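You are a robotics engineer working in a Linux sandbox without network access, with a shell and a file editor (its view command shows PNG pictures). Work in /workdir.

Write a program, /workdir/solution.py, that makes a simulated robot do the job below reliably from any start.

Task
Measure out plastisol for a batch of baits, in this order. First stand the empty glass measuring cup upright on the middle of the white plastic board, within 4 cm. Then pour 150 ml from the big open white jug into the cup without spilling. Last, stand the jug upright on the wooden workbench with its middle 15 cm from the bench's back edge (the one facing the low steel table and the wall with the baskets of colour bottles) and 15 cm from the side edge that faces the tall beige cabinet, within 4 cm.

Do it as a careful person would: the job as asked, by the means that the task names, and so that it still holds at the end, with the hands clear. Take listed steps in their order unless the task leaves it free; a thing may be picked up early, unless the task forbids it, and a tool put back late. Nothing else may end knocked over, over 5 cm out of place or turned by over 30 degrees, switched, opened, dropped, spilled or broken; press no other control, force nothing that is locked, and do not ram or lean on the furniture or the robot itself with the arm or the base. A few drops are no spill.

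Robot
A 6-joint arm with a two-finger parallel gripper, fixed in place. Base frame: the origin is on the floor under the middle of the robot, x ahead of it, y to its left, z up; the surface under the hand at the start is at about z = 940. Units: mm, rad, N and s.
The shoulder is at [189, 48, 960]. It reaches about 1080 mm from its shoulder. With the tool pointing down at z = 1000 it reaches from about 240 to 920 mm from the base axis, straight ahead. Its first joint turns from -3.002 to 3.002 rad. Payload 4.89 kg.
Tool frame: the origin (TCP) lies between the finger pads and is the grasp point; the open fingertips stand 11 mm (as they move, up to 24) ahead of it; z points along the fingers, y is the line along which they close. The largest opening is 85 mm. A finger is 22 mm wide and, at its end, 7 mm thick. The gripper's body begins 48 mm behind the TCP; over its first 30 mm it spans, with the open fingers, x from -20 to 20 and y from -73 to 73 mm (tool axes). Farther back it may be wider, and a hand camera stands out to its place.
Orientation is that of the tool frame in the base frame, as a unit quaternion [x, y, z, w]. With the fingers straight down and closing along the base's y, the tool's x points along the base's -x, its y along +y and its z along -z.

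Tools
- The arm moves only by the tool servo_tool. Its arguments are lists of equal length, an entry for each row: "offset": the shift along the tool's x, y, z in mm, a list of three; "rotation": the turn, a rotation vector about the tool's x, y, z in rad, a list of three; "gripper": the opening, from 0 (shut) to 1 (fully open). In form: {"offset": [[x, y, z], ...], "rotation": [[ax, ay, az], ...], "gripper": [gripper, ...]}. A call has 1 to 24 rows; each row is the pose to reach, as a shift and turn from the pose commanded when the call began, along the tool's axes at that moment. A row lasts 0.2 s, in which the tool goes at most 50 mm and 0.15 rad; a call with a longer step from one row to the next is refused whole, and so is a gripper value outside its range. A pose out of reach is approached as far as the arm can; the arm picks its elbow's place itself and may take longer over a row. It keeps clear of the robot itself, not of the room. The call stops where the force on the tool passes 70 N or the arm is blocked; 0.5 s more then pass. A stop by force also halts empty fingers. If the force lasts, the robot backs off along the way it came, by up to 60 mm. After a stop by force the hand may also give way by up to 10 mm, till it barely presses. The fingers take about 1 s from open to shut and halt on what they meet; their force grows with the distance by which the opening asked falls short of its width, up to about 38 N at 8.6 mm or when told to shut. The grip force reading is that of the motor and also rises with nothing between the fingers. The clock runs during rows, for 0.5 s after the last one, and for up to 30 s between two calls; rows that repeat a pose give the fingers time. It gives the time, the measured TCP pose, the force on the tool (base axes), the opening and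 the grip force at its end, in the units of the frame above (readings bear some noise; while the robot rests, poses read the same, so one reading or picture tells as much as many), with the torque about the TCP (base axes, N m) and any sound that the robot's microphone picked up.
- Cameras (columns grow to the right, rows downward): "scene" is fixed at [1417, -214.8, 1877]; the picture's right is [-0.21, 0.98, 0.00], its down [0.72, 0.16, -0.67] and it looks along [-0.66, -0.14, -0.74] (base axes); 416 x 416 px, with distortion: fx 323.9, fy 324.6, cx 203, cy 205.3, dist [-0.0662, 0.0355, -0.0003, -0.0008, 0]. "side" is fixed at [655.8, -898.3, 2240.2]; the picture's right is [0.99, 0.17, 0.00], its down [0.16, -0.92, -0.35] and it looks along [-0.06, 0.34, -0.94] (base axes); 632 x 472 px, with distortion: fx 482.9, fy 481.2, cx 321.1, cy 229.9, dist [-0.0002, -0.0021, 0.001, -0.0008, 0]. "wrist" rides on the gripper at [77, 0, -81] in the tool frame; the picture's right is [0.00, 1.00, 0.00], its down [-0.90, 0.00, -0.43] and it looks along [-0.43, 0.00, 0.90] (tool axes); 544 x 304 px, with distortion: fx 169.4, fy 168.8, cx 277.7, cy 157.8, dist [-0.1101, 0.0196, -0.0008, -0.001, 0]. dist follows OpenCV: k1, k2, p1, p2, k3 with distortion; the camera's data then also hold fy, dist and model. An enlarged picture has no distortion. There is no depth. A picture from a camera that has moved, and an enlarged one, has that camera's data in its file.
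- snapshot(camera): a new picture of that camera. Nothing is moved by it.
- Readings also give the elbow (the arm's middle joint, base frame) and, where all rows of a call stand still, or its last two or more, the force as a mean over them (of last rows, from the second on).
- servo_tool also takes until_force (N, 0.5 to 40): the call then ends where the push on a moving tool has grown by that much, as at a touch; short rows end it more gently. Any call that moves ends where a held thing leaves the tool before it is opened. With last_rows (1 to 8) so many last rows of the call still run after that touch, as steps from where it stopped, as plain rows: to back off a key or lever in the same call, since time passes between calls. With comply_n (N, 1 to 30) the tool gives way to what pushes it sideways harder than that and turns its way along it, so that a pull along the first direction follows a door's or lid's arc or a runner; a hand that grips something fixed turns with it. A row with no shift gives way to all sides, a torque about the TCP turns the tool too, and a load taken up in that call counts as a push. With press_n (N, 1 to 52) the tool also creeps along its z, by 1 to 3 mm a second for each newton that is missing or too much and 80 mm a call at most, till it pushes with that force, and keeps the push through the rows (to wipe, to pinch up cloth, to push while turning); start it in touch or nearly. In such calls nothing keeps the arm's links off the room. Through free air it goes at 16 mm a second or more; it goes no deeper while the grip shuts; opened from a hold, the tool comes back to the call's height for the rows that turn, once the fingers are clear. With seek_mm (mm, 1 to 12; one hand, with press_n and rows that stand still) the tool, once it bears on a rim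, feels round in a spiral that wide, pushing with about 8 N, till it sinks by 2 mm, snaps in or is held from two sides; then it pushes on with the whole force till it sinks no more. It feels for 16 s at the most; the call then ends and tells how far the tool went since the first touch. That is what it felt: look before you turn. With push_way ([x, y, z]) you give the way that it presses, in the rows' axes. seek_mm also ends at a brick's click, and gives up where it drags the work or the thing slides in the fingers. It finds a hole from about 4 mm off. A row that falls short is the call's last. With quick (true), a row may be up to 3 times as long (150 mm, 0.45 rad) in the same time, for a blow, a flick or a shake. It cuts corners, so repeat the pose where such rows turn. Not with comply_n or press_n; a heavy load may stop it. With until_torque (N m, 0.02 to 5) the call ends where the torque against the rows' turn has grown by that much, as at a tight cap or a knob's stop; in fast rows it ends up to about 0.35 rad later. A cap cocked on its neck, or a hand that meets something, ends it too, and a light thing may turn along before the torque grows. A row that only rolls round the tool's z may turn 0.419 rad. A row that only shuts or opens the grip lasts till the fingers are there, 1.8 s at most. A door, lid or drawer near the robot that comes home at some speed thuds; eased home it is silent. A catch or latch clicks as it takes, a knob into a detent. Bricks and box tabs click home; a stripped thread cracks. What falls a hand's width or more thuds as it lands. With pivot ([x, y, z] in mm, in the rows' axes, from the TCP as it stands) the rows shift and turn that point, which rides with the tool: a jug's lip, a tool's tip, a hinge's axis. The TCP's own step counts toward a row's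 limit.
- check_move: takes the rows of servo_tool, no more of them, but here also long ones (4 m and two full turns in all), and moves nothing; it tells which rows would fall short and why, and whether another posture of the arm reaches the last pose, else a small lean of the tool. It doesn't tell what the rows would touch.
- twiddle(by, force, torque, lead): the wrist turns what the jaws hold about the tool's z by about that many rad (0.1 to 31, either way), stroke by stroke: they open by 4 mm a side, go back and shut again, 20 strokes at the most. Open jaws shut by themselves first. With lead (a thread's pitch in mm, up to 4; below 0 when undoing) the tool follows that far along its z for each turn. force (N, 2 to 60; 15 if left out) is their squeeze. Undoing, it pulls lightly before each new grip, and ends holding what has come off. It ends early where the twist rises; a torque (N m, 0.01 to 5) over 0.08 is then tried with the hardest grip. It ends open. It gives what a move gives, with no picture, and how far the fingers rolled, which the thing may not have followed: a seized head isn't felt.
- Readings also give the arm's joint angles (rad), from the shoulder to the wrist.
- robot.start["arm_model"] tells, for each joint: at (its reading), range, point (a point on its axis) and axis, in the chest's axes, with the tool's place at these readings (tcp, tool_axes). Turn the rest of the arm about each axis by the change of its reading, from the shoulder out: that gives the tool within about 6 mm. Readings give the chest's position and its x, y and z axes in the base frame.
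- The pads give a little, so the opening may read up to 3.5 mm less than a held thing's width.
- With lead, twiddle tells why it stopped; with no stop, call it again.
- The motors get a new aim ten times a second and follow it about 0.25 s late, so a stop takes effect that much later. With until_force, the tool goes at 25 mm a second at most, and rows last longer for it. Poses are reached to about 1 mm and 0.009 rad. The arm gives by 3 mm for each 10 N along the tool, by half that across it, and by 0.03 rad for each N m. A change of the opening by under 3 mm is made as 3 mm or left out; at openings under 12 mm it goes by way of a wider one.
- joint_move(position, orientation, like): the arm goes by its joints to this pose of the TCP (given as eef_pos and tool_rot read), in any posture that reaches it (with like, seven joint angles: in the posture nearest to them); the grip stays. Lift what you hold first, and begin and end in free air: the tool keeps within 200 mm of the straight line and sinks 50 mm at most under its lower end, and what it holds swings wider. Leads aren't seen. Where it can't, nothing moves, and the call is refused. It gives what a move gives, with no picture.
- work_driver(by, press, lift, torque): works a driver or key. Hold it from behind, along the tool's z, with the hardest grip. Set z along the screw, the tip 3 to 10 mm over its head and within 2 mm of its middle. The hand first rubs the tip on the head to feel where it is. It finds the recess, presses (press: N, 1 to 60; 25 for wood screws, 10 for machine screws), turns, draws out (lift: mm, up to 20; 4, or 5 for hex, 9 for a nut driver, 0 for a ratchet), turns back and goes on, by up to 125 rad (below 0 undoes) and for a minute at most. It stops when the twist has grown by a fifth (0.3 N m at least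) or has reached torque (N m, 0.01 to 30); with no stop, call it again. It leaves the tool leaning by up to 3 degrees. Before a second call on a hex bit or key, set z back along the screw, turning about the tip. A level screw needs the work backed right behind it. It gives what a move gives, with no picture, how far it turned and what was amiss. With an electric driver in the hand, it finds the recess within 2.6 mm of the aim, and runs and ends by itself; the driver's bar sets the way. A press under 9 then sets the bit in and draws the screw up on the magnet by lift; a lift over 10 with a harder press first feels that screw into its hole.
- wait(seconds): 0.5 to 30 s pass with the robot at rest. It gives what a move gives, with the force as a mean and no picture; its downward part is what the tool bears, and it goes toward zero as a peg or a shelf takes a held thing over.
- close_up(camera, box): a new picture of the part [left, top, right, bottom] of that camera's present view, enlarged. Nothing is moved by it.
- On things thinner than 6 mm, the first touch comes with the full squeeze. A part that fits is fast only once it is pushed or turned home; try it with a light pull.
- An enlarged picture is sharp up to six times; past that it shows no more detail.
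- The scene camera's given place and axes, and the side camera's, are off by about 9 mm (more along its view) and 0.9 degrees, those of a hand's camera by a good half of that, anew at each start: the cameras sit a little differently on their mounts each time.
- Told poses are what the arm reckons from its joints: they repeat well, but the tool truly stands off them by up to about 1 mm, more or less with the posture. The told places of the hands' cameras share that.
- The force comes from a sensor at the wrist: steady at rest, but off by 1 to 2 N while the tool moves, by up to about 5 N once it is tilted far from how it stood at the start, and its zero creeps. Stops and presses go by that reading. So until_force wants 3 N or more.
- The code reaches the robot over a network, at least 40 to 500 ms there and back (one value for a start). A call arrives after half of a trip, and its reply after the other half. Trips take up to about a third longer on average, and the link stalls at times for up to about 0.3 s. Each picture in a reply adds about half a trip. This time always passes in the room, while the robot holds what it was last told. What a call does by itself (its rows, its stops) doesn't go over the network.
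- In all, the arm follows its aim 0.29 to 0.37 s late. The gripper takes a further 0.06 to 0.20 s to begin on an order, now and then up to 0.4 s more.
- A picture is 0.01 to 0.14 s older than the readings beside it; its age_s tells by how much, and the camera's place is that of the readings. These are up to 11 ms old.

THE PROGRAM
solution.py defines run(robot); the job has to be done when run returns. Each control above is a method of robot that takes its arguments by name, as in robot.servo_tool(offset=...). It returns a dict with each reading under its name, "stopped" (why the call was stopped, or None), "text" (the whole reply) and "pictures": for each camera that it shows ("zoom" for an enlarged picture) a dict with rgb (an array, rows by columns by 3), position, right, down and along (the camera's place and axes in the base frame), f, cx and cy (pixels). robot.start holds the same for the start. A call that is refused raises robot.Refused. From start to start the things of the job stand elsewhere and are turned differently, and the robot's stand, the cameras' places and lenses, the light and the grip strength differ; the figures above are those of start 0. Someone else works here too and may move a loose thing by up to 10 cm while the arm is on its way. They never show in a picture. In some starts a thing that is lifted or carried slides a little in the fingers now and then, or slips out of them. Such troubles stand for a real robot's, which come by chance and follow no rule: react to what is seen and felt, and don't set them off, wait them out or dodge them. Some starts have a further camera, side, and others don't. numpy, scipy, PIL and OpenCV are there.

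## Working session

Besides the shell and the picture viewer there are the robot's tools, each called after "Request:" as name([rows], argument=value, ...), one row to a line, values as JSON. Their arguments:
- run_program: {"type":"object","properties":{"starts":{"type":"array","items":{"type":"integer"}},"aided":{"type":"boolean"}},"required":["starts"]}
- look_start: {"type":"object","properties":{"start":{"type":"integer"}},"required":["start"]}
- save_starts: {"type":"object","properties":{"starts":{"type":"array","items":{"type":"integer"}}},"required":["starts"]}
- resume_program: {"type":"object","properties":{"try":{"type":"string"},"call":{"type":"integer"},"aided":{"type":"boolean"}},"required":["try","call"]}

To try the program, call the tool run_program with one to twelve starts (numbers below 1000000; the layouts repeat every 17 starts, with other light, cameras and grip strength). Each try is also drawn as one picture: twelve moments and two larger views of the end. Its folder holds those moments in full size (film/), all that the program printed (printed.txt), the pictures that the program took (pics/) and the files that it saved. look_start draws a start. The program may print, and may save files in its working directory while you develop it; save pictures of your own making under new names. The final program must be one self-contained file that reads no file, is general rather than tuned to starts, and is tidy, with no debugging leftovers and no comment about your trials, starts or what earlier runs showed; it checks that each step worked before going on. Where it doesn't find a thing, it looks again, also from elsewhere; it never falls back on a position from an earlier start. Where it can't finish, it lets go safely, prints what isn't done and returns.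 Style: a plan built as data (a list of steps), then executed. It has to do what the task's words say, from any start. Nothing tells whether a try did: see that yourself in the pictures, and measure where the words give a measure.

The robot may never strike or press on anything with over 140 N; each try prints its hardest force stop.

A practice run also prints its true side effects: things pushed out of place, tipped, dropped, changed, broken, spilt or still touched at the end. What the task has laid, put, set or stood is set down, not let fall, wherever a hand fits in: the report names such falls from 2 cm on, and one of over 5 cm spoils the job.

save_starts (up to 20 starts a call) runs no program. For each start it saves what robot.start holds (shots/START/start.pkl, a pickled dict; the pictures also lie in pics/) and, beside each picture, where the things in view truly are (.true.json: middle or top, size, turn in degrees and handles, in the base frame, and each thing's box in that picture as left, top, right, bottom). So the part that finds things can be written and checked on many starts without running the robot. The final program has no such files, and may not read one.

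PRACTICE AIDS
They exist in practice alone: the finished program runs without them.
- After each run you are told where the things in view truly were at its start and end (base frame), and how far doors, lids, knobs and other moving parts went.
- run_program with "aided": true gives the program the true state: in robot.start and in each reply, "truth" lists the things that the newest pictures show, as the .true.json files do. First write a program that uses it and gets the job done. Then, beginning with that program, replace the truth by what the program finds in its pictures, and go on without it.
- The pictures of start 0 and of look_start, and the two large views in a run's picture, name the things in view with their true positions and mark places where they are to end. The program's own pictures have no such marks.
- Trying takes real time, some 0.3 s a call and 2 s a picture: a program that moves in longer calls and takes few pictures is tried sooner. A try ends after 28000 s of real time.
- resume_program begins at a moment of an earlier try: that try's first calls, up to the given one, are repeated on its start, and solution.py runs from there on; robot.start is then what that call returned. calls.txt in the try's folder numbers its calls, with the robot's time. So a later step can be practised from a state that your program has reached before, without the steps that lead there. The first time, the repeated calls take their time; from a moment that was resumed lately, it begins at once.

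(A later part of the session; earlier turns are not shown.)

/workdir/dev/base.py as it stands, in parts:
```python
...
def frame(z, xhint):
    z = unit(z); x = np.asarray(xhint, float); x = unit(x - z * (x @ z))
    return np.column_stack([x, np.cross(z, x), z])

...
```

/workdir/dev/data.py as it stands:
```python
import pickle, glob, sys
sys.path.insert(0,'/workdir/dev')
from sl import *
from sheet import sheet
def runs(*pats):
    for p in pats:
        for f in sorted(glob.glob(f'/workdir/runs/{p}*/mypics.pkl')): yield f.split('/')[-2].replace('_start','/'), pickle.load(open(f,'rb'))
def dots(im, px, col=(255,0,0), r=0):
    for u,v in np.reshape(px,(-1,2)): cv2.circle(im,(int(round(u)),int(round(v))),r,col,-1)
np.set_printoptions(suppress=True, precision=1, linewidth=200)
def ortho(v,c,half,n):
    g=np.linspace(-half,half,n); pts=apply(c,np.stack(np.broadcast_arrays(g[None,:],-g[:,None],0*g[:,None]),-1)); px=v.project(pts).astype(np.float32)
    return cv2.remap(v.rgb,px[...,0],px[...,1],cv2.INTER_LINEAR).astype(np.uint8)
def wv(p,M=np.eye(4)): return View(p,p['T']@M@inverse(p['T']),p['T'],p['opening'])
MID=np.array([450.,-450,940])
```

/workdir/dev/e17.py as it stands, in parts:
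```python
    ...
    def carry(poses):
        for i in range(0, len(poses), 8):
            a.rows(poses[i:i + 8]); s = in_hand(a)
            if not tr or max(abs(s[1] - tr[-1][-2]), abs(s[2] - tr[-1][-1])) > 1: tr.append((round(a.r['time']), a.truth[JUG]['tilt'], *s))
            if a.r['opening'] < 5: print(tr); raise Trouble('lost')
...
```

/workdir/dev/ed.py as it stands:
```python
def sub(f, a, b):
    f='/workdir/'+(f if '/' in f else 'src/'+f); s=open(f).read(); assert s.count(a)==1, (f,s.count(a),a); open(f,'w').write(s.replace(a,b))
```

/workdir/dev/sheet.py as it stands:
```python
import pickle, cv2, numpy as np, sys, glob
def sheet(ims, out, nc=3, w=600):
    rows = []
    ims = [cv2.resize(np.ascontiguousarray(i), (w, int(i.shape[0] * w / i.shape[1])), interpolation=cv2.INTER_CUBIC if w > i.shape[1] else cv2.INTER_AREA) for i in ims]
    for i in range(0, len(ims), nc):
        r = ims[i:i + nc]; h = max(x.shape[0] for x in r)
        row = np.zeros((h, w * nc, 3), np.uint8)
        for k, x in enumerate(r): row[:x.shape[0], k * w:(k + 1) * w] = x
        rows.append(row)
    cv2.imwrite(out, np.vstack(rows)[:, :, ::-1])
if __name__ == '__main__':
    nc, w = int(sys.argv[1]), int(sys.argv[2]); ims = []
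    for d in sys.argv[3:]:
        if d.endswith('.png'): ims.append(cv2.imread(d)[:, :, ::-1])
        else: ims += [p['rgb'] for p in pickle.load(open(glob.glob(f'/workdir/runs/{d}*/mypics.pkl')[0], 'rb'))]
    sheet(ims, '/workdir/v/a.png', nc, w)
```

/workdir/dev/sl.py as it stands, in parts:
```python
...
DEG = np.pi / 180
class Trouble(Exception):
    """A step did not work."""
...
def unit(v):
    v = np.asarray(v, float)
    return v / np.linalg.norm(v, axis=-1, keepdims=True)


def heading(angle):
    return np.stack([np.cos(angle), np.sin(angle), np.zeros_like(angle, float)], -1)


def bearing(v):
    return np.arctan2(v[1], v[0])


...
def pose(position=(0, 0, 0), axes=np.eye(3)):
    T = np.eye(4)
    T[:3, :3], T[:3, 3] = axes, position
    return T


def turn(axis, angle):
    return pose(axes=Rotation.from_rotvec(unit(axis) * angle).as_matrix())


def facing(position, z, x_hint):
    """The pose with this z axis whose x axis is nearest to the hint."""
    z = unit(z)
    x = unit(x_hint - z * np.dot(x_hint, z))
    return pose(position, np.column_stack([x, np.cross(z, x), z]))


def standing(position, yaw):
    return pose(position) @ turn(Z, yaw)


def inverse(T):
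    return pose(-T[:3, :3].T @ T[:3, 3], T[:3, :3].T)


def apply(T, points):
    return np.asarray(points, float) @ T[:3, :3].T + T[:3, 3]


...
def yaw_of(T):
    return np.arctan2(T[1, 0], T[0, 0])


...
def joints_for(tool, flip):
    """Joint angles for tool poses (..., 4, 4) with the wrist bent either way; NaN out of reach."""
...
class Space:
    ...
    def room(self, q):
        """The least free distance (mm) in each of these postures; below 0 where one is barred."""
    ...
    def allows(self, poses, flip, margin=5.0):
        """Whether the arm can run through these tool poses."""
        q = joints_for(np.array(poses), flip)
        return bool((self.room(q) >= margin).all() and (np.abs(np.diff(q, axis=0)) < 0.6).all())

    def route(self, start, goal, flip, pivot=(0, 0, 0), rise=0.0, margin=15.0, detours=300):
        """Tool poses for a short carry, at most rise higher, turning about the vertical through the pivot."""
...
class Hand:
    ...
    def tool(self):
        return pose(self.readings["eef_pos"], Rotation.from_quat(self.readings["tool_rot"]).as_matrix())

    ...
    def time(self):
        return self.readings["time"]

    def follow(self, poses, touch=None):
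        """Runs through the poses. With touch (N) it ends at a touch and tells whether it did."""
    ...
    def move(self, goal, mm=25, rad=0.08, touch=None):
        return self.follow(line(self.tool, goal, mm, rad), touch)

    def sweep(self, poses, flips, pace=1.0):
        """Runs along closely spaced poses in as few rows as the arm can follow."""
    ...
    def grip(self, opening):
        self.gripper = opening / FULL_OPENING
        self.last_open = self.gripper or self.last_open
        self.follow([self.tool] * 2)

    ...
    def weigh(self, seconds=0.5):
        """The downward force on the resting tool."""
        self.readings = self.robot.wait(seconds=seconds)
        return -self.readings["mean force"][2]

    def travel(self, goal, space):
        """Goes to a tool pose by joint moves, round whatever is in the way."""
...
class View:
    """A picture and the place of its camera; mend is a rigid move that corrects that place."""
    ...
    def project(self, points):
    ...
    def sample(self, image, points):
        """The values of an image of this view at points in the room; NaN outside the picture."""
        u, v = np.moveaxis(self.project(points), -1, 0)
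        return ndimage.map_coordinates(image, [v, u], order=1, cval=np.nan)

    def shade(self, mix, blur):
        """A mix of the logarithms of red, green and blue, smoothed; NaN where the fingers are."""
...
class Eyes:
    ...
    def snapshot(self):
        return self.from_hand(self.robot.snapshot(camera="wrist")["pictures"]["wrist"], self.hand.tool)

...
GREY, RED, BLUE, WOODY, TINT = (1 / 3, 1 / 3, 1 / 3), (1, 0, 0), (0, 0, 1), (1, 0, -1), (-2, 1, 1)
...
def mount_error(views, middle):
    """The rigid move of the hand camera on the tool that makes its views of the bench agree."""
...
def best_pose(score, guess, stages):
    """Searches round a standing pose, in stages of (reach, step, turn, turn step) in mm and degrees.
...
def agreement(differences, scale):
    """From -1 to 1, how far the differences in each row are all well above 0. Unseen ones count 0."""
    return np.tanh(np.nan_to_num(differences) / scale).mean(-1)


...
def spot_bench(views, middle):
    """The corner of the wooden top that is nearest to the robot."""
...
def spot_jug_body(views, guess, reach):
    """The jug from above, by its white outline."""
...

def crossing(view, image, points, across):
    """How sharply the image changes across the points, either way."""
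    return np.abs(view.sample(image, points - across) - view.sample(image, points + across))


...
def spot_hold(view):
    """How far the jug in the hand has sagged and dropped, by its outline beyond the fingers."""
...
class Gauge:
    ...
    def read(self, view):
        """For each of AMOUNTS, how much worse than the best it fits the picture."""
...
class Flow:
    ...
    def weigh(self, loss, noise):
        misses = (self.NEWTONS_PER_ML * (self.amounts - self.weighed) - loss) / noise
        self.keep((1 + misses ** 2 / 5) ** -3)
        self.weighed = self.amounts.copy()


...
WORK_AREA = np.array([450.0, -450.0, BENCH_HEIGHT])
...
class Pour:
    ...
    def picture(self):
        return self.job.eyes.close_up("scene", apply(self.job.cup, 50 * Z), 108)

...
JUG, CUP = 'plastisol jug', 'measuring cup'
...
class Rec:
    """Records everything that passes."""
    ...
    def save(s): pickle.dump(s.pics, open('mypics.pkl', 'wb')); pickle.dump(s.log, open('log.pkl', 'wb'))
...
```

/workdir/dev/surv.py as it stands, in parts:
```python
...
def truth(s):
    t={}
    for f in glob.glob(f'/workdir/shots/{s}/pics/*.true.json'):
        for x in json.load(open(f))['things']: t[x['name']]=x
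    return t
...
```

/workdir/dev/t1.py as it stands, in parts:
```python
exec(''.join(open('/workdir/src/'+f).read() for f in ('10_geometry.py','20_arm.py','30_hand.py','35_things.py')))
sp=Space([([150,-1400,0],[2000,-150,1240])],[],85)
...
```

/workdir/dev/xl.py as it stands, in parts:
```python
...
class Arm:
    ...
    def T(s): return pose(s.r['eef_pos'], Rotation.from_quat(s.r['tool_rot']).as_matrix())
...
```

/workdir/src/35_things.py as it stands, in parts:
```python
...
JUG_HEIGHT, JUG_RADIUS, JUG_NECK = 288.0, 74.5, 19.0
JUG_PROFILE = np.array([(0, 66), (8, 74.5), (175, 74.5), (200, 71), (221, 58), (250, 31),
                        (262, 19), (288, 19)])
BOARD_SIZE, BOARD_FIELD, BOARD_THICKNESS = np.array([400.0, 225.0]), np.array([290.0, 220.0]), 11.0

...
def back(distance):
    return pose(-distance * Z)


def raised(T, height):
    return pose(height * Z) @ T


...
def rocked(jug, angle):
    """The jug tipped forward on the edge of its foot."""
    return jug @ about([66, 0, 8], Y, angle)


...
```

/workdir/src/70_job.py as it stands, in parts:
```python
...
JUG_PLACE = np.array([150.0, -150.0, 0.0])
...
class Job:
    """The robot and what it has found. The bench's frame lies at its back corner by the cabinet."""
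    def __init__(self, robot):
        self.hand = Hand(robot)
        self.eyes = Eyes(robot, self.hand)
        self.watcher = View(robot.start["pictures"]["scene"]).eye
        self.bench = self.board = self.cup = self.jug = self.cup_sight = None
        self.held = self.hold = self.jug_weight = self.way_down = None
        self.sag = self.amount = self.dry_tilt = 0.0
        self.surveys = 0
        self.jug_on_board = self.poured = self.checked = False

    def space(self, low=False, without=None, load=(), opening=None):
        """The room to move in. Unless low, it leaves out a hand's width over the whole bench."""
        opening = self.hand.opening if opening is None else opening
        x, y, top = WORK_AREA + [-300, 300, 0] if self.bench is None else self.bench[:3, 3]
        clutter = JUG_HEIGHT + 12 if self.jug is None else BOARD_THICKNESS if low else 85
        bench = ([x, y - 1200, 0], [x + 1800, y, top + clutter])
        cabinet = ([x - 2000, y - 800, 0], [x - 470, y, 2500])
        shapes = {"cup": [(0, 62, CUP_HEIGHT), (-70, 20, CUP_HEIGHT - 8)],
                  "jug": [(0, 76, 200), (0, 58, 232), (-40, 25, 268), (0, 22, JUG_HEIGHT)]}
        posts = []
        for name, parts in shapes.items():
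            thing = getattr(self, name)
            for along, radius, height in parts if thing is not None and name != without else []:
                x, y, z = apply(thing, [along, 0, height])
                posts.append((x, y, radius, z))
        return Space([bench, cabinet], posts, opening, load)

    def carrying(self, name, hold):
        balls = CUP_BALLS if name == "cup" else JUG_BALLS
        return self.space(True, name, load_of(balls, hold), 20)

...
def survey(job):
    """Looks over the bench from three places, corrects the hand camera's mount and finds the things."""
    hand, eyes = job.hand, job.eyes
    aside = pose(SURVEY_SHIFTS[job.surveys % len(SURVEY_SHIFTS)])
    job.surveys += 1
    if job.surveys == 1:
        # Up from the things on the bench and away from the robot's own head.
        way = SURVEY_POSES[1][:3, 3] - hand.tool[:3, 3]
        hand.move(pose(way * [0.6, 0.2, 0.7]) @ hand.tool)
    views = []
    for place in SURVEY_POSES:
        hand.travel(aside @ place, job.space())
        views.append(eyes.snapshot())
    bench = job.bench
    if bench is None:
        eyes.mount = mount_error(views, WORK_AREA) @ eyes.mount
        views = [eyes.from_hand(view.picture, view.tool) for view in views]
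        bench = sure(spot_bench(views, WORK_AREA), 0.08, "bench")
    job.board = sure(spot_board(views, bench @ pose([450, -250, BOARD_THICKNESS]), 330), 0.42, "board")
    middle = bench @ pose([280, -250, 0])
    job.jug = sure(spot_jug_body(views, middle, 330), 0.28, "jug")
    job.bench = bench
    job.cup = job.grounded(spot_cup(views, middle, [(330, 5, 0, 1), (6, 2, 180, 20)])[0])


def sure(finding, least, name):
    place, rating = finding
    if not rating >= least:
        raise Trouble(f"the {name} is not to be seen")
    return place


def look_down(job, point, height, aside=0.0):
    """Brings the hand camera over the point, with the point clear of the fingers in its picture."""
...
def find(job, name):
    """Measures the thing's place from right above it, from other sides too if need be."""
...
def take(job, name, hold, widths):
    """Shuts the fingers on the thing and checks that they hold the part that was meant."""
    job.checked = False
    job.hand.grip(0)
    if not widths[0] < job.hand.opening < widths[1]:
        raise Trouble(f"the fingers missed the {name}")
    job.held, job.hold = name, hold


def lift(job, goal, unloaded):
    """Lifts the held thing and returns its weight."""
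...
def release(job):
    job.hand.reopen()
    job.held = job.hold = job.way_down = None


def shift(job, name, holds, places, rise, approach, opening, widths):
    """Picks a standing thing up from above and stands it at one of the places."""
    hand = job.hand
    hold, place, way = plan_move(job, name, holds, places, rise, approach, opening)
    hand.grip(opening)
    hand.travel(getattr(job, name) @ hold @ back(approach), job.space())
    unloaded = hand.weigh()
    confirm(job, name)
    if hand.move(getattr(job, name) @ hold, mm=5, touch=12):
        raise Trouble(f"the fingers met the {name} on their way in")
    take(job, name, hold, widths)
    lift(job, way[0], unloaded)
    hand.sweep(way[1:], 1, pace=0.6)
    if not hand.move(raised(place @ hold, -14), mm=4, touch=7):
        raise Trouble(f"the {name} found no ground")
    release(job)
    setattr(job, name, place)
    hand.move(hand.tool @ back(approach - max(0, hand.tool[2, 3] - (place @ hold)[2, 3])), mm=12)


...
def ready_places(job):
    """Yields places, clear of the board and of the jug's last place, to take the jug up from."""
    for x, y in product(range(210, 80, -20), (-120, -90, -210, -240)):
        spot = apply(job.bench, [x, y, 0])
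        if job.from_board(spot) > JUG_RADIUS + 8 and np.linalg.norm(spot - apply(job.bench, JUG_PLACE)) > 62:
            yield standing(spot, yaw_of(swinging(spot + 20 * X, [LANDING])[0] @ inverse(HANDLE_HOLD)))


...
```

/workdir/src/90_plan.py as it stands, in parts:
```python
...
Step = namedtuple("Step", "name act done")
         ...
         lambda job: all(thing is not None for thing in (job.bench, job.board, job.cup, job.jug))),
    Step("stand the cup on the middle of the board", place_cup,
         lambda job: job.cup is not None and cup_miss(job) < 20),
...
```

```bash
cd /workdir; for s in 228 234 233; do echo $s; awk '{printf "%s %s %s;", $1,$2,substr($4,1,4)}' runs/074_start$s/calls.txt | cut -c700-2500; echo; ls runs/074_start$s/pics | grep wrist.png | cut -c1-3 | tr '\n' ' '; echo; done
```

```text
228
56 101.1 serv;57 103.2 join;58 105.2 join;59 107.2 join;60 109.2 join;61 110.4 wait;62 110.7 snap;63 115.8 serv;64 117.5 serv;65 119.1 serv;66 121.5 serv;67 123.3 serv;68 124.5 wait;69 124.8 snap;70 128.0 serv;71 128.2 snap;72 132.0 serv;73 132.2 snap;74 132.8 clos;75 135.1 serv;76 136.3 wait;77 137.6 wait;78 137.8 clos;79 140.1 serv;80 140.3 clos;81 141.7 wait;82 141.9 clos;83 143.8 serv;84 144.1 clos;85 146.1 serv;86 146.3 clos;87 147.7 wait;88 147.9 clos;89 150.7 serv;90 150.9 clos;91 152.0 serv;92 152.3 clos;93 153.6 wait;94 153.8 clos;95 154.2 clos;96 154.5 clos;97 154.9 clos;98 155.2 clos;99 155.6 clos;100 157.0 serv;101 159.2 wait;102 159.5 clos;103 161.1 serv;104 162.4 wait;105 164.0 serv;106 166.0 join;107 168.0 join;108 170.0 join;109 172.2 join;110 172.4 snap;111 172.8 clos;112 174.1 join;113 174.3 snap;114 174.7 clos;115 176.2 join;116 176.4 snap;117 176.8 clos;118 178.7 join;119 178.9 snap;120 179.3 clos;121 180.7 wait;122 181.9 serv;123 183.0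 serv;124 184.9 join;125 186.7 join;126 188.6 join;127 190.5 join;128 192.4 join;129 192.6 snap;130 194.4 join;131 196.1 join;132 197.8 join;133 198.0 snap;134 200.1 join;135 202.1 join;136 202.3 snap;137 204.7 wait;138 205.9 serv;139 208.3 serv;140 210.3 join;141 212.3 join;142 214.3 join;143 216.3 join;144 216.5 snap;145 218.3 join;146 220.1 join;147 221.8 join;148 222.0 snap;149 224.2 join;150 226.2 join;151 226.4 snap;152 228.7 wait;153 229.9 serv;154 232.3 serv;155 234.2 join;156 236.0 join;157 237.9 join;158 239.7 join;159 241.6 join;160 241.8 snap;161 243.6 join;162 245.3 join;163 247.1 join;164 247.3 snap;165 249.4 join;166 251.4 join;167 251.6 snap;168 254.0 wait;169 255.2 serv;170 257.6 serv;171 259.8 join;172 261.8 join;173 263.7 join;174 265.8 join;175 266.0 snap;176 267.8 join;177 269.5 join;178 271.2 join;

000 003 008 012 015 025 041 048 055 070 079 088 090 093 134 138 141 144 156 160 163 173 177 180 191 195 198 207 212 215 224 228 231 
234
56 94.8 snap;57 98.5 serv;58 100.4 serv;59 102.1 serv;60 103.3 wait;61 107.2 serv;62 109.9 serv;63 111.6 serv;64 113.5 serv;65 115.0 join;66 115.2 snap;67 115.6 clos;68 117.9 serv;69 120.0 join;70 122.0 join;71 124.1 join;72 126.1 join;73 127.4 wait;74 127.6 snap;75 132.8 serv;76 134.6 serv;77 136.3 serv;78 138.8 serv;79 140.5 serv;80 141.8 wait;81 142.0 snap;82 145.3 serv;83 145.6 snap;84 148.7 serv;85 148.9 snap;86 149.5 clos;87 151.8 serv;88 153.1 wait;89 154.3 wait;90 154.5 clos;91 156.7 serv;92 156.9 clos;93 158.3 wait;94 158.5 clos;95 160.6 serv;96 160.8 clos;97 162.1 wait;98 162.4 clos;99 164.4 serv;100 164.6 clos;101 165.9 serv;102 166.1 clos;103 167.5 wait;104 167.7 clos;105 169.0 serv;106 169.2 clos;107 170.6 wait;108 170.8 clos;109 172.2 wait;110 172.4 clos;111 172.8 clos;112 173.2 clos;113 174.7 serv;114 176.9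 wait;115 177.1 clos;116 179.2 serv;117 179.4 snap;118 181.5 serv;119 184.3 serv;120 186.2 serv;121 187.4 wait;122 189.3 serv;123 190.9 join;124 192.6 join;125 194.7 join;126 194.9 snap;127 195.3 clos;128 196.7 join;129 196.9 snap;130 197.3 clos;131 198.9 join;132 199.1 snap;133 199.5 clos;134 201.4 join;135 201.6 snap;136 201.9 clos;137 203.4 wait;138 204.8 serv;139 207.3 serv;140 209.2 join;141 211.1 join;142 212.9 join;143 214.8 join;144 215.0 snap;145 216.9 join;146 218.7 join;147 220.5 join;148 220.8 snap;149 223.0 join;150 225.0 join;151 225.3 snap;152 227.6 wait;153 228.9 serv;154 231.4 serv;155 233.5 join;156 235.5 join;157 237.6 join;158 239.7 join;159 239.9 snap;160 241.8 join;161 243.6 join;162 245.5 join;163 245.7 snap;164 247.9 join;165 250.0 join;166 250.2 snap;167 252.6 wait;168 253.9 serv;169 256.4 serv;170 258.4 join;171 260.3 join;172 262.2 join;173 264.2 join;174 266.1 join;175 266.4 snap;176 268.3 join;177 270.1 join;178 271.9 join;17

000 003 008 012 015 024 038 043 054 064 070 083 093 102 104 106 142 152 155 159 162 172 177 180 189 193 197 207 211 215 224 228 231 240 244 248 
233
7.2 snap;56 118.0 clos;57 120.9 serv;58 123.1 join;59 125.4 join;60 127.7 join;61 130.0 join;62 131.4 wait;63 131.9 snap;64 137.3 serv;65 139.2 serv;66 141.3 serv;67 144.0 serv;68 146.0 serv;69 147.4 wait;70 147.9 snap;71 151.9 serv;72 152.3 snap;73 156.7 serv;74 157.2 snap;75 158.0 clos;76 160.8 serv;77 162.3 wait;78 163.7 wait;79 164.2 clos;80 166.7 serv;81 167.1 clos;82 168.8 wait;83 169.3 clos;84 172.6 serv;85 173.2 clos;86 174.9 wait;87 175.3 clos;88 176.8 serv;89 177.3 clos;90 178.8 serv;91 179.3 clos;92 180.9 wait;93 181.3 clos;94 183.7 serv;95 184.2 clos;96 186.0 serv;97 188.4 wait;98 188.8 clos;99 191.5 serv;100 191.9 snap;101 194.4 serv;102 197.4 serv;103 199.3 serv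;104 201.2 wait;105 205.6 serv;106 205.9 snap;107 208.9 serv;108 211.4 serv;109 215.0 serv;110 218.4 serv;111 222.0 serv;112 223.6 join;113 224.1 snap;114 224.8 clos;115 227.1 join;116 227.6 snap;117 228.5 clos;118 230.8 join;119 232.6 join;

000 003 008 012 015 028 043 048 058 072 082 091 093 096 125 133 142 145 
```

View /workdir/runs/074_start228/film.png

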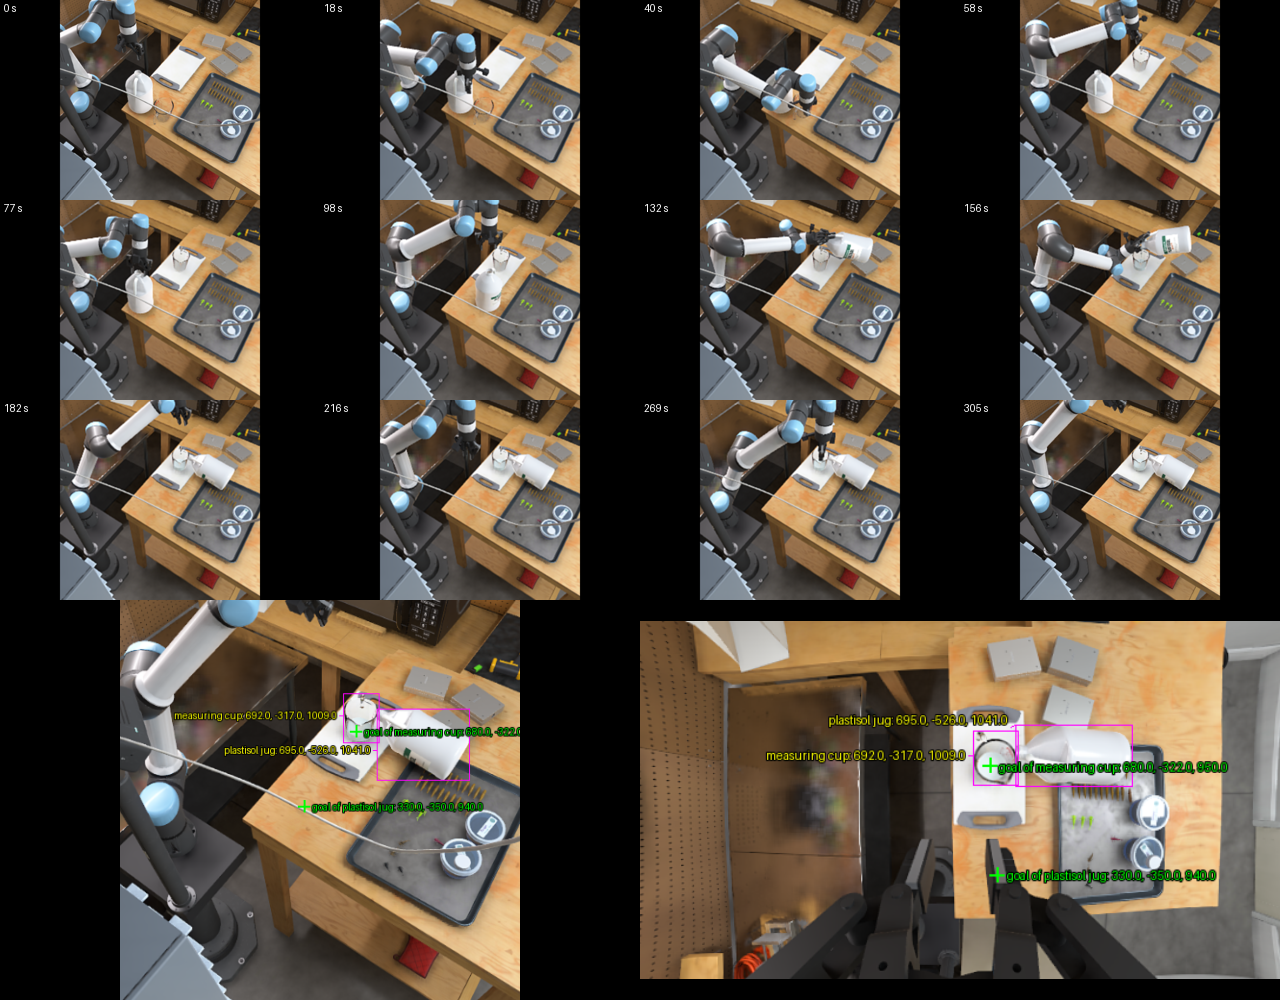

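```bash
cd /workdir; A=runs/074_start228/pics; B=runs/074_start234/pics; C=runs/074_start233/pics; ls $A | grep zoom.png | tr '\n' ' '; python dev/sheet.py 4 420 $A/088_wrist.png $A/090_wrist.png $A/093_wrist.png $A/134_wrist.png $B/102_wrist.png $B/104_wrist.png $B/106_wrist.png $B/142_wrist.png $C/091_wrist.png $C/093_wrist.png $C/096_wrist.png $C/125_wrist.png; cd dev; cat > h1.py <<'E'
from data import *
import json
for s,ks in ((228,'088 090 093'),(234,'102 104 106 142'),(233,'091 093 096 125 133')):
    for k in ks.split():
        f=f'/workdir/runs/074_start{s}/pics/{k}_wrist'; p=dict(json.load(open(f+'.json')),rgb=cv2.imread(f+'.png')[:,:,::-1]); p0=json.load(open(f'/workdir/runs/074_start{s}/pics/000_wrist.json'))
        cam=View(p).camera; ct=pose([77,0,-81],np.column_stack([Y,unit([-.903,0,-.43]),unit([-.43,0,.903])]))
        r=spot_hold(View(p,np.eye(4),cam@inverse(ct),16)); print(s,k,round(r[0][0]/DEG),r[0][1],round(r[1],2))
E
python h1.py
```

```text
016_zoom.png 042_zoom.png 043_zoom.png 049_zoom.png 071_zoom.png 094_zoom.png 098_zoom.png 101_zoom.png 103_zoom.png 105_zoom.png 107_zoom.png 110_zoom.png 112_zoom.png 114_zoom.png 116_zoom.png 117_zoom.png 118_zoom.png 119_zoom.png 120_zoom.png 121_zoom.png 125_zoom.png 135_zoom.png 139_zoom.png 142_zoom.png 145_zoom.png 228 088 2 12 0.74
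228 090 6 24 0.8
228 093 10 -3 0.59
234 102 0 -9 0.9
234 104 0 -6 0.87
234 106 -2 9 0.85
234 142 10 21 0.84
233 091 1 9 0.79
233 093 0 -6 0.83
233 096 4 -3 0.85
233 125 7 6 0.88
233 133 13 3 0.84
```

View /workdir/v/a.png

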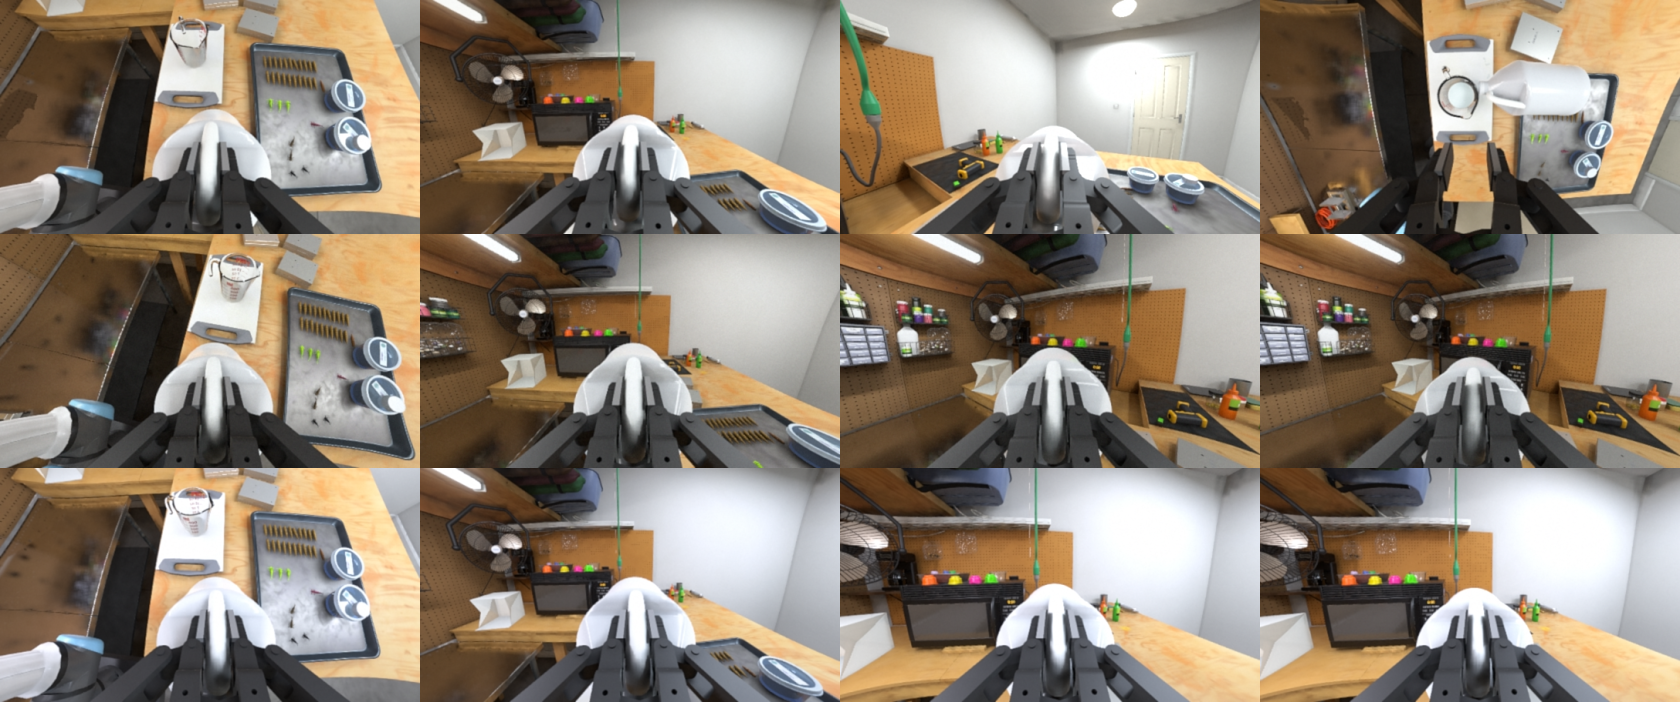

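```bash
cd /workdir; cp -r src /tmp/src_v5; cp solution.py /tmp/final_v5.py; cd dev; python - <<'E'
from ed import sub
sub('35_things.py','''BOARD_SIZE, BOARD_FIELD''','''# A fallen jug's frame lies in its middle, with x towards its mouth. This is the jug's own frame in it.
FALLEN = turn(Y, np.pi / 2) @ pose(-JUG_HEIGHT / 2 * Z)
BOARD_SIZE, BOARD_FIELD''')
sub('50_finding.py','''def crossing(view''','''def side_outline(eyes):
    """The jug's outline for eyes (n, 1, 3) beside it, and the directions out of it, in its own frame."""
    heights = np.linspace(15, 282, 20)
    radii = np.interp(heights, *JUG_PROFILE.T)
    slopes = np.gradient(radii, heights)
    x, y, z = np.moveaxis(eyes, -1, 0)
    spread = np.arccos(np.clip((radii - slopes * (heights - z)) / np.hypot(x, y), -1, 1))
    points, outward = [], []
    for side in (-1, 1):
        out = heading(np.arctan2(y, x) + side * spread)
        points.append(radii[:, None] * out + heights[:, None] * Z)
        outward.append(unit(out - slopes[:, None] * Z))
    for end, height, radius, count in ((-1, 3, 71, 11), (1, JUG_HEIGHT, JUG_NECK, 4)):
        out = heading(np.arctan2(y, x) + np.pi * (end * (z - height) > 0) + np.linspace(-1, 1, count))
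        points.append(radius * out + height * Z)
        outward.append(np.broadcast_to(end * Z, out.shape))
    return np.concatenate(points, 1), np.concatenate(outward, 1)


def spot_fallen_jug(views, guess, reach):
    """The jug on its side, by its white outline. It may lie aslant, on top of other things."""
    shades = {width: [view.shade(BLUE, width / 6) for view in views] for width in (12, 6, 3)}

    def score(spots, yaw, pitch=0.0, width=12):
        jug = turn(Z, yaw) @ turn(Y, pitch) @ FALLEN
        ratings = []
        for view, image in zip(views, shades[width]):
            points, outward = side_outline(apply(inverse(jug), view.eye - spots))
            inner, outer = (view.sample(image, spots + apply(jug, points + side * outward))
                            for side in (-width, width))
            ratings.append(agreement(inner - outer, 0.6))
        return np.mean(ratings, 0)

    def misfit(v, width):
        return -score(v[None, None, :3], *v[3:] / 100, width)[0]

    rough = best_pose(score, guess, [(reach, 18, 180, 12), (15, 5, 9, 3)])[0]
    v = np.r_[rough[:3, 3], 100 * yaw_of(rough), 0]
    for width in (12, 6, 3, 3):
        v = optimize.minimize(misfit, v, (width,), "Nelder-Mead",
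                              options={"initial_simplex": v + width * np.eye(6, 5), "xatol": 0.1}).x
    return standing(v[:3], v[3] / 100) @ turn(Y, v[4] / 100), -misfit(v, 6)


def crossing(view''')
E
cd ..; cat src/*.py dev/stub.py > dev/sl.py; cd dev; cat > f1.py <<'E'
from data import *
import json
ct=pose([77,0,-81],np.column_stack([Y,unit([-.903,0,-.43]),unit([-.43,0,.903])]))
def load(d,k,M=np.eye(4)):
    f=f'/workdir/runs/{d}/pics/{k}_wrist'; p=dict(json.load(open(f+'.json')),rgb=cv2.imread(f+'.png')[:,:,::-1].copy()); T=View(p).camera@inverse(ct)
    return View(p,T@M@inverse(T),T,85 if int(k)<13 else 32)
ims=[]
def show(tag,V,r,draw):
    L=r[0]; print('  ',tag,L[:3,3].round(),'yaw %.1f'%(yaw_of(L)/DEG),'neck',apply(L@FALLEN,280*Z).round(),'r %.2f'%r[1])
    for v in V[:draw]:
        J=L@FALLEN; im=v.picture['rgb'].copy(); dots(im,v.project(apply(J,side_outline(apply(inverse(J),v.eye)[None,None])[0])),r=1); ims.append(im)
for d,tr,S,F in (('074_start228',(695,-526,1041),['156 160 163','173 177 180','191 195 198'],'134 141 144'),('074_start234',(420,-293,1019),['172 177 180','189 193 197','207 211 215'],'152 159 162'),('073_start215',(429,-363,1019),['128 133 136','146 150 154','164 169 172'],'108 115 118')):
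    M=mount_error([load(d,k) for k in '003 008 012'.split()],WORK_AREA); V0=[load(d,k,M) for k in '003 008 012'.split()]; b=spot_bench(V0,WORK_AREA)[0]; print(d,tr)
    g=b@pose([330,-220,JUG_RADIUS+10]); show('upright %.2f'%spot_jug_body(V0,b@pose([280,-250,0]),330)[1],V0,spot_fallen_jug(V0,g,330),0)
    for s in S:
        V=[load(d,k,M) for k in s.split()]; t=time.process_time(); r=spot_fallen_jug(V,g,330); show('t%.1f up %.2f'%(time.process_time()-t,spot_jug_body(V,b@pose([280,-250,0]),330)[1]),V,r,s==S[0])
    V=[load(d,k,M) for k in F.split()]; show('near3',V,spot_fallen_jug(V,r[0],110),1); show('near2',V[1:],spot_fallen_jug(V[1:],r[0],110),1)
sheet(ims,'/workdir/v/a.png',3,544)
E
python -W ignore f1.py
```

```text
074_start228 (695, -526, 1041)
   upright 0.63 [ 289. -289. 1045.] yaw -147.7 neck [ 175. -361. 1028.] r 0.30
   t1.8 up 0.17 [ 694. -527. 1042.] yaw 89.2 neck [ 696. -391. 1053.] r 0.46
   t1.9 up 0.14 [ 689. -529. 1049.] yaw 92.1 neck [ 684. -395. 1073.] r 0.36
   t1.9 up 0.16 [ 690. -528. 1047.] yaw 92.0 neck [ 685. -394. 1067.] r 0.42
   near3 [ 695. -526. 1044.] yaw 88.2 neck [ 700. -391. 1057.] r 0.44
   near2 [ 695. -529. 1060.] yaw 93.9 neck [ 686. -394. 1052.] r 0.35
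074_start234 (420, -293, 1019)
   upright 0.54 [ 330. -293. 1045.] yaw -177.6 neck [ 194. -299. 1049.] r 0.27
   t1.8 up 0.17 [ 419. -295. 1022.] yaw 173.6 neck [ 285. -280. 1005.] r 0.53
   t1.8 up 0.15 [ 418. -292. 1023.] yaw 174.1 neck [ 284. -279. 1009.] r 0.56
   t2.0 up 0.15 [ 420. -293. 1027.] yaw 174.2 neck [ 286. -280. 1013.] r 0.53
   near3 [ 419. -294. 1024.] yaw 174.0 neck [ 284. -280. 1011.] r 0.60
   near2 [ 418. -294. 1023.] yaw 174.0 neck [ 283. -279. 1009.] r 0.60
073_start215 (429, -363, 1019)
   upright 0.59 [ 738. -339.  989.] yaw -0.5 neck [ 873. -340. 1008.] r 0.34
   t1.8 up 0.17 [ 429. -365. 1022.] yaw -176.1 neck [ 294. -374. 1008.] r 0.47
   t1.9 up 0.16 [ 427. -363. 1021.] yaw -175.1 neck [ 293. -375. 1002.] r 0.40
   t1.8 up 0.13 [ 430. -364. 1025.] yaw -175.6 neck [ 295. -374. 1013.] r 0.49
   near3 [ 427. -364. 1020.] yaw -175.2 neck [ 293. -376. 1003.] r 0.57
   near2 [ 426. -364. 1020.] yaw -175.3 neck [ 291. -375. 1006.] r 0.57
```

View /workdir/v/a.png

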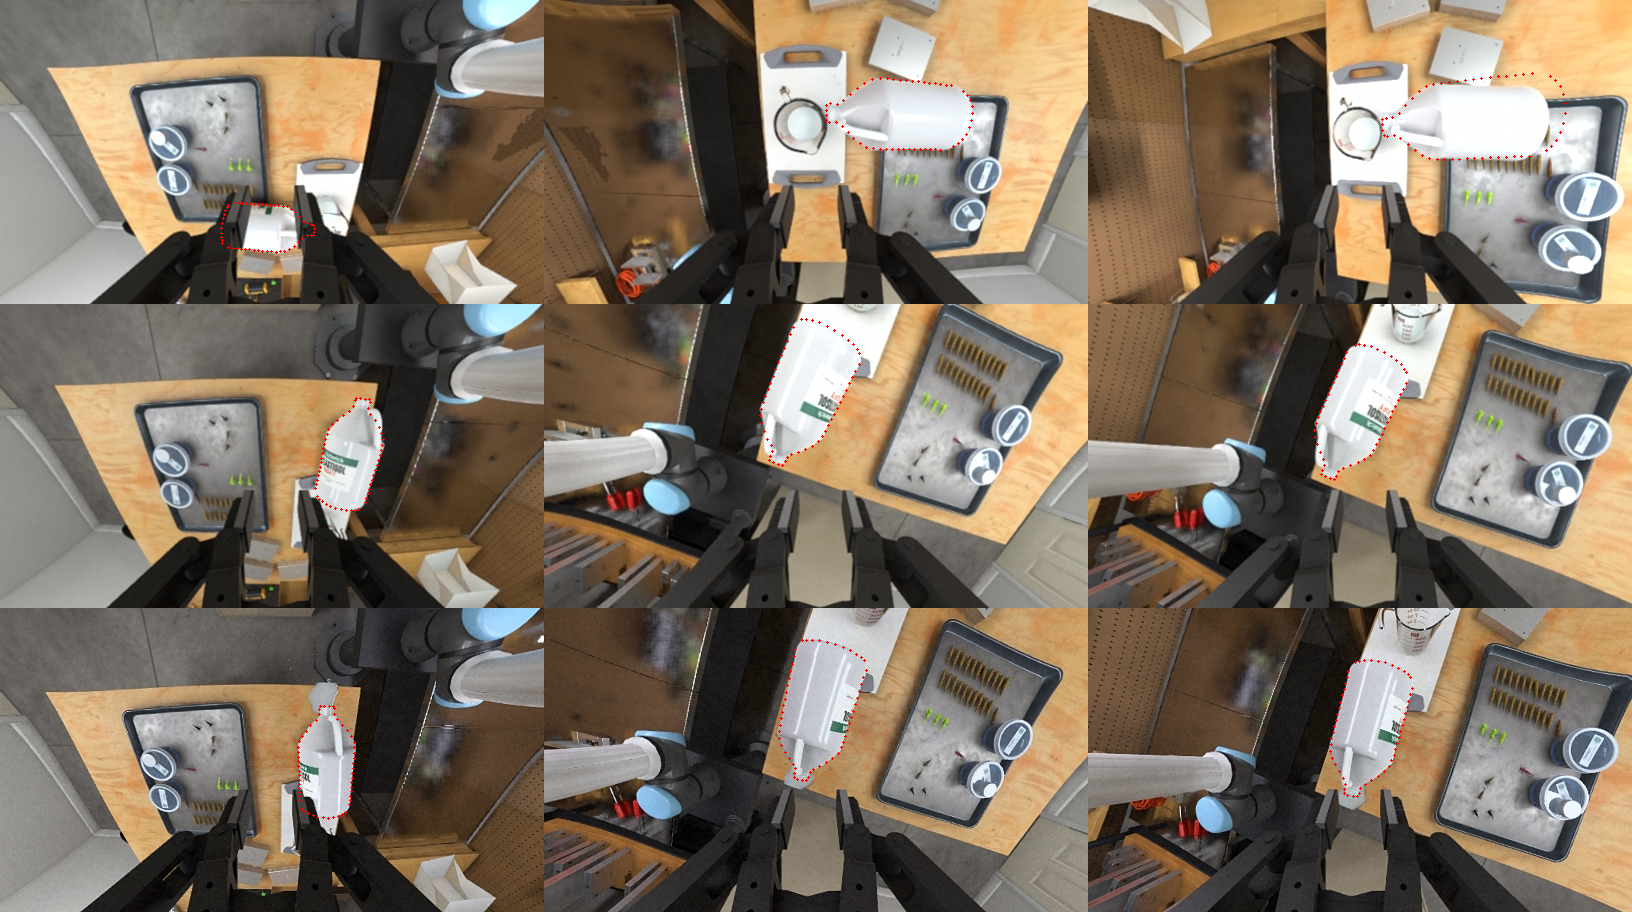

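```bash
cd /workdir/dev; python - <<'E'
from ed import sub
s=open('../src/50_finding.py').read(); a=s.index('def spot_fallen_jug'); b=s.index('def crossing(view')
open('../src/50_finding.py','w').write(s[:a]+'''def spot_fallen_jug(views, guess, reach):
    """The jug on its side, by its white outline. It may lie aslant, on top of other things."""
    shades = {width: [view.shade(BLUE, width / 6) for view in views] for width in (12, 6, 3)}

    def steps(spots, yaw, pitch, width):
        jug = turn(Z, yaw) @ turn(Y, pitch) @ FALLEN
        for view, image in zip(views, shades[width]):
            points, outward = side_outline(apply(inverse(jug), view.eye - spots))
            yield (view.sample(image, spots + apply(jug, points - width * outward))
                   - view.sample(image, spots + apply(jug, points + width * outward)))

    def score(spots, yaw, pitch=0.0, width=12):
        return agreement(np.hstack(list(steps(spots, yaw, pitch, width))), 0.6)

    def misfit(v, width):
        found = np.hstack(list(steps(v[None, None, :3], *v[3:] / 100, width)))[0]
        return -agreement(found, 0.6) - agreement(np.abs(found), 0.2)

    def refined(v):
        for width in (6, 3, 3):
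            v = optimize.minimize(misfit, v, (width,), "Nelder-Mead",
                                  options={"initial_simplex": v + width * np.eye(6, 5), "xatol": 0.2}).x
        return v

    rough = best_pose(score, guess, [(reach, 18, 180, 12), (15, 5, 9, 3)])[0]
    starts = [np.r_[rough[:3, 3] + rise * Z, 100 * yaw_of(rough), pitch]
              for rise, pitch in product((-8, 12), (-8, 8))]
    v = min(map(refined, starts), key=lambda fit: misfit(fit, 3))
    return standing(v[:3], v[3] / 100) @ turn(Y, v[4] / 100), score(v[None, None, :3], *v[3:] / 100, 6)[0]


'''+s[b:])
sub('70_job.py','self.jug_on_board = self.poured','self.jug_on_board = self.jug_fallen = self.poured')
sub('70_job.py','''        posts = []
''','''        if self.jug_fallen:
            shapes["jug"] = [(-75, 90, 75), (0, 78, 75), (50, 72, 78), (125, 25, 25)]
        posts = []
''')
sub('70_job.py','''    job.jug = sure(spot_jug_body(views, middle, 330), 0.28, "jug")
''','''    jug, rating = spot_jug_body(views, middle, 330)
    job.jug_fallen = rating < 0.28
    if job.jug_fallen and job.jug_lifted:
        jug, rating = spot_fallen_jug(views, raised(middle, JUG_RADIUS + BOARD_THICKNESS), 400)
    job.jug = sure((jug, rating), 0.28, "jug")
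''')
sub('70_job.py','self.jug_on_board = self.jug_fallen = self.poured','self.jug_on_board = self.jug_lifted = self.jug_fallen = self.poured')
sub('70_job.py','''    job.held, job.hold = name, hold
''','''    job.held, job.hold = name, hold
    job.jug_lifted |= name == "jug"
''')
sub('70_job.py','''def shift(job, name, holds, places, rise, approach, opening, widths):''','''def carry(job, way, place, approach):
    """Takes the lifted thing along the way, sets it down at the place and draws the hand back."""
    hand, name, landed = job.hand, job.held, place @ job.hold
    hand.sweep(way, 1, pace=0.6)
    if not hand.move(raised(landed, -14), mm=4, touch=7):
        raise Trouble(f"the {name} found no ground")
    release(job)
    setattr(job, name, place)
    hand.move(hand.tool @ back(approach - max(0, hand.tool[2, 3] - landed[2, 3])), mm=12)


def shift(job, name, holds, places, rise, approach, opening, widths):''')
sub('70_job.py','''    hand.sweep(way[1:], 1, pace=0.6)
    if not hand.move(raised(place @ hold, -14), mm=4, touch=7):
        raise Trouble(f"the {name} found no ground")
    release(job)
    setattr(job, name, place)
    hand.move(hand.tool @ back(approach - max(0, hand.tool[2, 3] - (place @ hold)[2, 3])), mm=12)
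''','''    carry(job, way[1:], place, approach)
''')
open('../src/75_fallen.py','w').write('''# ---------------------------------------------------------------- a jug that has fallen over

def find_fallen_jug(job):
    views = []
    for aside in (-90, 0, 90):
        look_down(job, apply(job.jug, 40 * X), 320, aside)
        views.append(job.eyes.snapshot())
    expected, job.jug = job.jug, None
    job.jug = sure(spot_fallen_jug(views, expected, 110), 0.33, "jug")


def plan_righting(job, spots):
    """Tool poses that raise the jug by its neck, which turns between the pads; the hold, place and way on.

    The jug rises over the edge of its foot, and is drawn along only as far as it must be to clear the cup.
    """
    lying, mouthward = job.jug @ FALLEN, heading(yaw_of(job.jug))
    bare = job.space(True, "jug", opening=50)
    for slide, lean, spot in product(range(0, 220, 30), (0, 0.3, -0.3), spots):
        jugs = [pose(slide * min(1, 1.5 * share) * mouthward) @ rocked(lying, -share * np.arccos(lying[2, 2]))
                for share in np.linspace(0, 1, 25)]
        rising = [facing(apply(jug, 279 * Z), lean * mouthward - Z, mouthward) @ back(7) for jug in jugs]
        hold = inverse(jugs[-1]) @ rising[-1]
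        height = max(jugs[-1][2, 3] + 20, spot[2] + 45)
        start, space = raised(rising[-1], height - jugs[-1][2, 3]), job.carrying("jug", hold)
        if bare.allows([rising[0] @ back(130)] + rising, 1, -8) and space.allows([start], 1, 25):
            for angle in (0, 0.8, -0.8):
                place = standing(spot, yaw_of(job.jug) + angle)
                way = space.route(start, raised(place @ hold, height - spot[2]), 1, inverse(hold)[:3, 3])
                if way:
                    return rising, hold, place, [start] + way
    raise Trouble("the arm finds no way to raise the jug")


def right_jug(job):
    hand = job.hand
    find(job, "cup")
    find_fallen_jug(job)
    spots = [apply(job.bench, JUG_PLACE)] if job.poured else [place[:3, 3] for place in ready_places(job)][:1]
    rising, hold, place, way = plan_righting(job, spots)
    hand.grip(62)
    hand.travel(rising[0] @ back(130), job.space())
    unloaded = hand.weigh()
    if hand.move(rising[0], mm=6, touch=8):
        raise Trouble("the fingers met the jug on their way in")
    take(job, "jug", hold, (28, 46))
    job.jug_fallen = False
    hand.follow(rising[1:])
    lift(job, way[0], unloaded)
    carry(job, way[1:], place, 60)


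''')
sub('90_plan.py','''    Step("stand the cup on the middle''','''    Step("stand the fallen jug up again", right_jug, lambda job: not job.jug_fallen),
    Step("stand the cup on the middle''')
E
cat > d8.py <<'E'
# ---- development: goes on from a fallen jug
_run = run
def run(robot):
    R = Rec(robot); R.start = dict(robot.start, pictures={c: robot.snapshot(camera=c)['pictures'][c] for c in ('scene', 'wrist')})
    np.set_printoptions(suppress=True, precision=1); G = globals()
    init = Job.__init__
    def init2(j, r): init(j, r); j.surveys = 3; j.jug_lifted = True; j.poured = POURED; j.amount = 148 * POURED; j.cup_sight = 1 if POURED else None
    Job.__init__ = init2
    f = spot_fallen_jug
    def g(*a): r = f(*a); print('fallen', r[0][:3, 3].round(), apply(r[0] @ FALLEN, 280 * Z).round(), '%.2f' % r[1]); return r
    G['spot_fallen_jug'] = g
    def tell(h, tag):
        R.snapshot(camera='scene'); t = R.truth.get(JUG)
        print(tag, h.tool[:3, 3].round(), h.opening, h.readings['contact_force'], h.readings['wrist_torque'], t and ((np.array(t['centre']) - h.tool[:3, 3]).round(), t['foot_top_z']))
    l = lift
    def lift2(job, *a): tell(job.hand, 'before lift'); w = l(job, *a); tell(job.hand, 'lifted %.1f' % w); return w
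    G['lift'] = lift2
    tk = take
    def take2(job, *a): tk(job, *a); tell(job.hand, 'taken')
    G['take'] = take2
    rl = release
    def release2(job): tell(job.hand, 'release'); rl(job)
    G['release'] = release2
    G['TRIES'] = 2
    try: _run(R)
    finally: R.save()
POURED = True
E
cd ..; ./mk.sh d8; cd dev; python -W ignore f1.py | grep -v upright; cat > f2.py <<'E'
from data import *
class Rb: start=pickle.load(open('/workdir/shots/0/start.pkl','rb'))
for bench,cup,jug,neck in (((180,-200),(692,-317,-154),(695,-526,1042),(698,-391,1055)),((230,-200),(735,-315,-105),(419,-294,1022),(284,-280,1010)),((230,-250),(734,-365,-82),(428,-364,1020),(293,-375,1006))):
    j=Job(Rb); j.bench=pose([*bench,940]); j.board=j.bench@pose([500,-122,11]); j.cup=standing(np.r_[cup[:2],951]+19*heading(cup[2]*DEG),cup[2]*DEG); d=np.subtract(neck,jug)
    j.jug=standing(jug,bearing(d))@turn(Y,-np.arcsin(unit(d)[2])); j.jug_fallen=True; t=time.process_time()
    r,h,p,w=plan_righting(j,[apply(j.bench,JUG_PLACE)]); print(r[0][:3,3].round(),r[0][:3,2],r[-1][:3,3].round(),w[0][:3,3].round(),len(w),yaw_of(p)/DEG,time.process_time()-t, j.space().room(joints_for(r[0]@back(130),1)))
E
python f2.py
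```

```text
074_start228 (695, -526, 1041)
   t2.6 up 0.17 [ 695. -526. 1043.] yaw 87.7 neck [ 700. -391. 1055.] r 0.45
   t2.5 up 0.14 [ 694. -525. 1044.] yaw 87.8 neck [ 700. -389. 1055.] r 0.36
   t2.7 up 0.16 [ 693. -524. 1045.] yaw 88.2 neck [ 698. -388. 1055.] r 0.40
   near3 [ 695. -525. 1041.] yaw 88.7 neck [ 698. -390. 1051.] r 0.45
   near2 [ 695. -526. 1041.] yaw 88.7 neck [ 698. -390. 1050.] r 0.44
074_start234 (420, -293, 1019)
   t2.6 up 0.17 [ 420. -296. 1022.] yaw 174.6 neck [ 285. -283. 1013.] r 0.53
   t2.3 up 0.15 [ 420. -293. 1023.] yaw 173.9 neck [ 285. -278. 1012.] r 0.56
   t2.7 up 0.15 [ 421. -294. 1024.] yaw 174.5 neck [ 286. -281. 1014.] r 0.53
   near3 [ 419. -294. 1023.] yaw 174.0 neck [ 284. -279. 1012.] r 0.60
   near2 [ 417. -293. 1023.] yaw 174.4 neck [ 282. -280. 1006.] r 0.60
073_start215 (429, -363, 1019)
   t2.8 up 0.17 [ 430. -365. 1023.] yaw -176.0 neck [ 295. -374. 1011.] r 0.47
   t2.7 up 0.16 [ 428. -363. 1021.] yaw -175.2 neck [ 293. -374. 1003.] r 0.40
   t2.6 up 0.13 [ 430. -364. 1023.] yaw -175.5 neck [ 295. -374. 1010.] r 0.49
   near3 [ 427. -364. 1022.] yaw -175.2 neck [ 293. -375. 1004.] r 0.57
   near2 [ 428. -364. 1024.] yaw -175.6 neck [ 292. -374. 1016.] r 0.57
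Traceback (most recent call last):
  File "/workdir/dev/f2.py", line 6, in <module>
    r,h,p,w=plan_righting(j,[apply(j.bench,JUG_PLACE)]); print(r[0][:3,3].round(),r[0][:3,2],r[-1][:3,3].round(),w[0][:3,3].round(),len(w),yaw_of(p)/DEG,time.process_time()-t, j.space().room(joints_for(r[0]@back(130),1)))
            ~~~~~~~~~~~~~^^^^^^^^^^^^^^^^^^^^^^^^^^^^^^
  File "/workdir/dev/sl.py", line 1449, in plan_righting
    raise Trouble("the arm finds no way to raise the jug")
sl.Trouble: the arm finds no way to raise the jug
```

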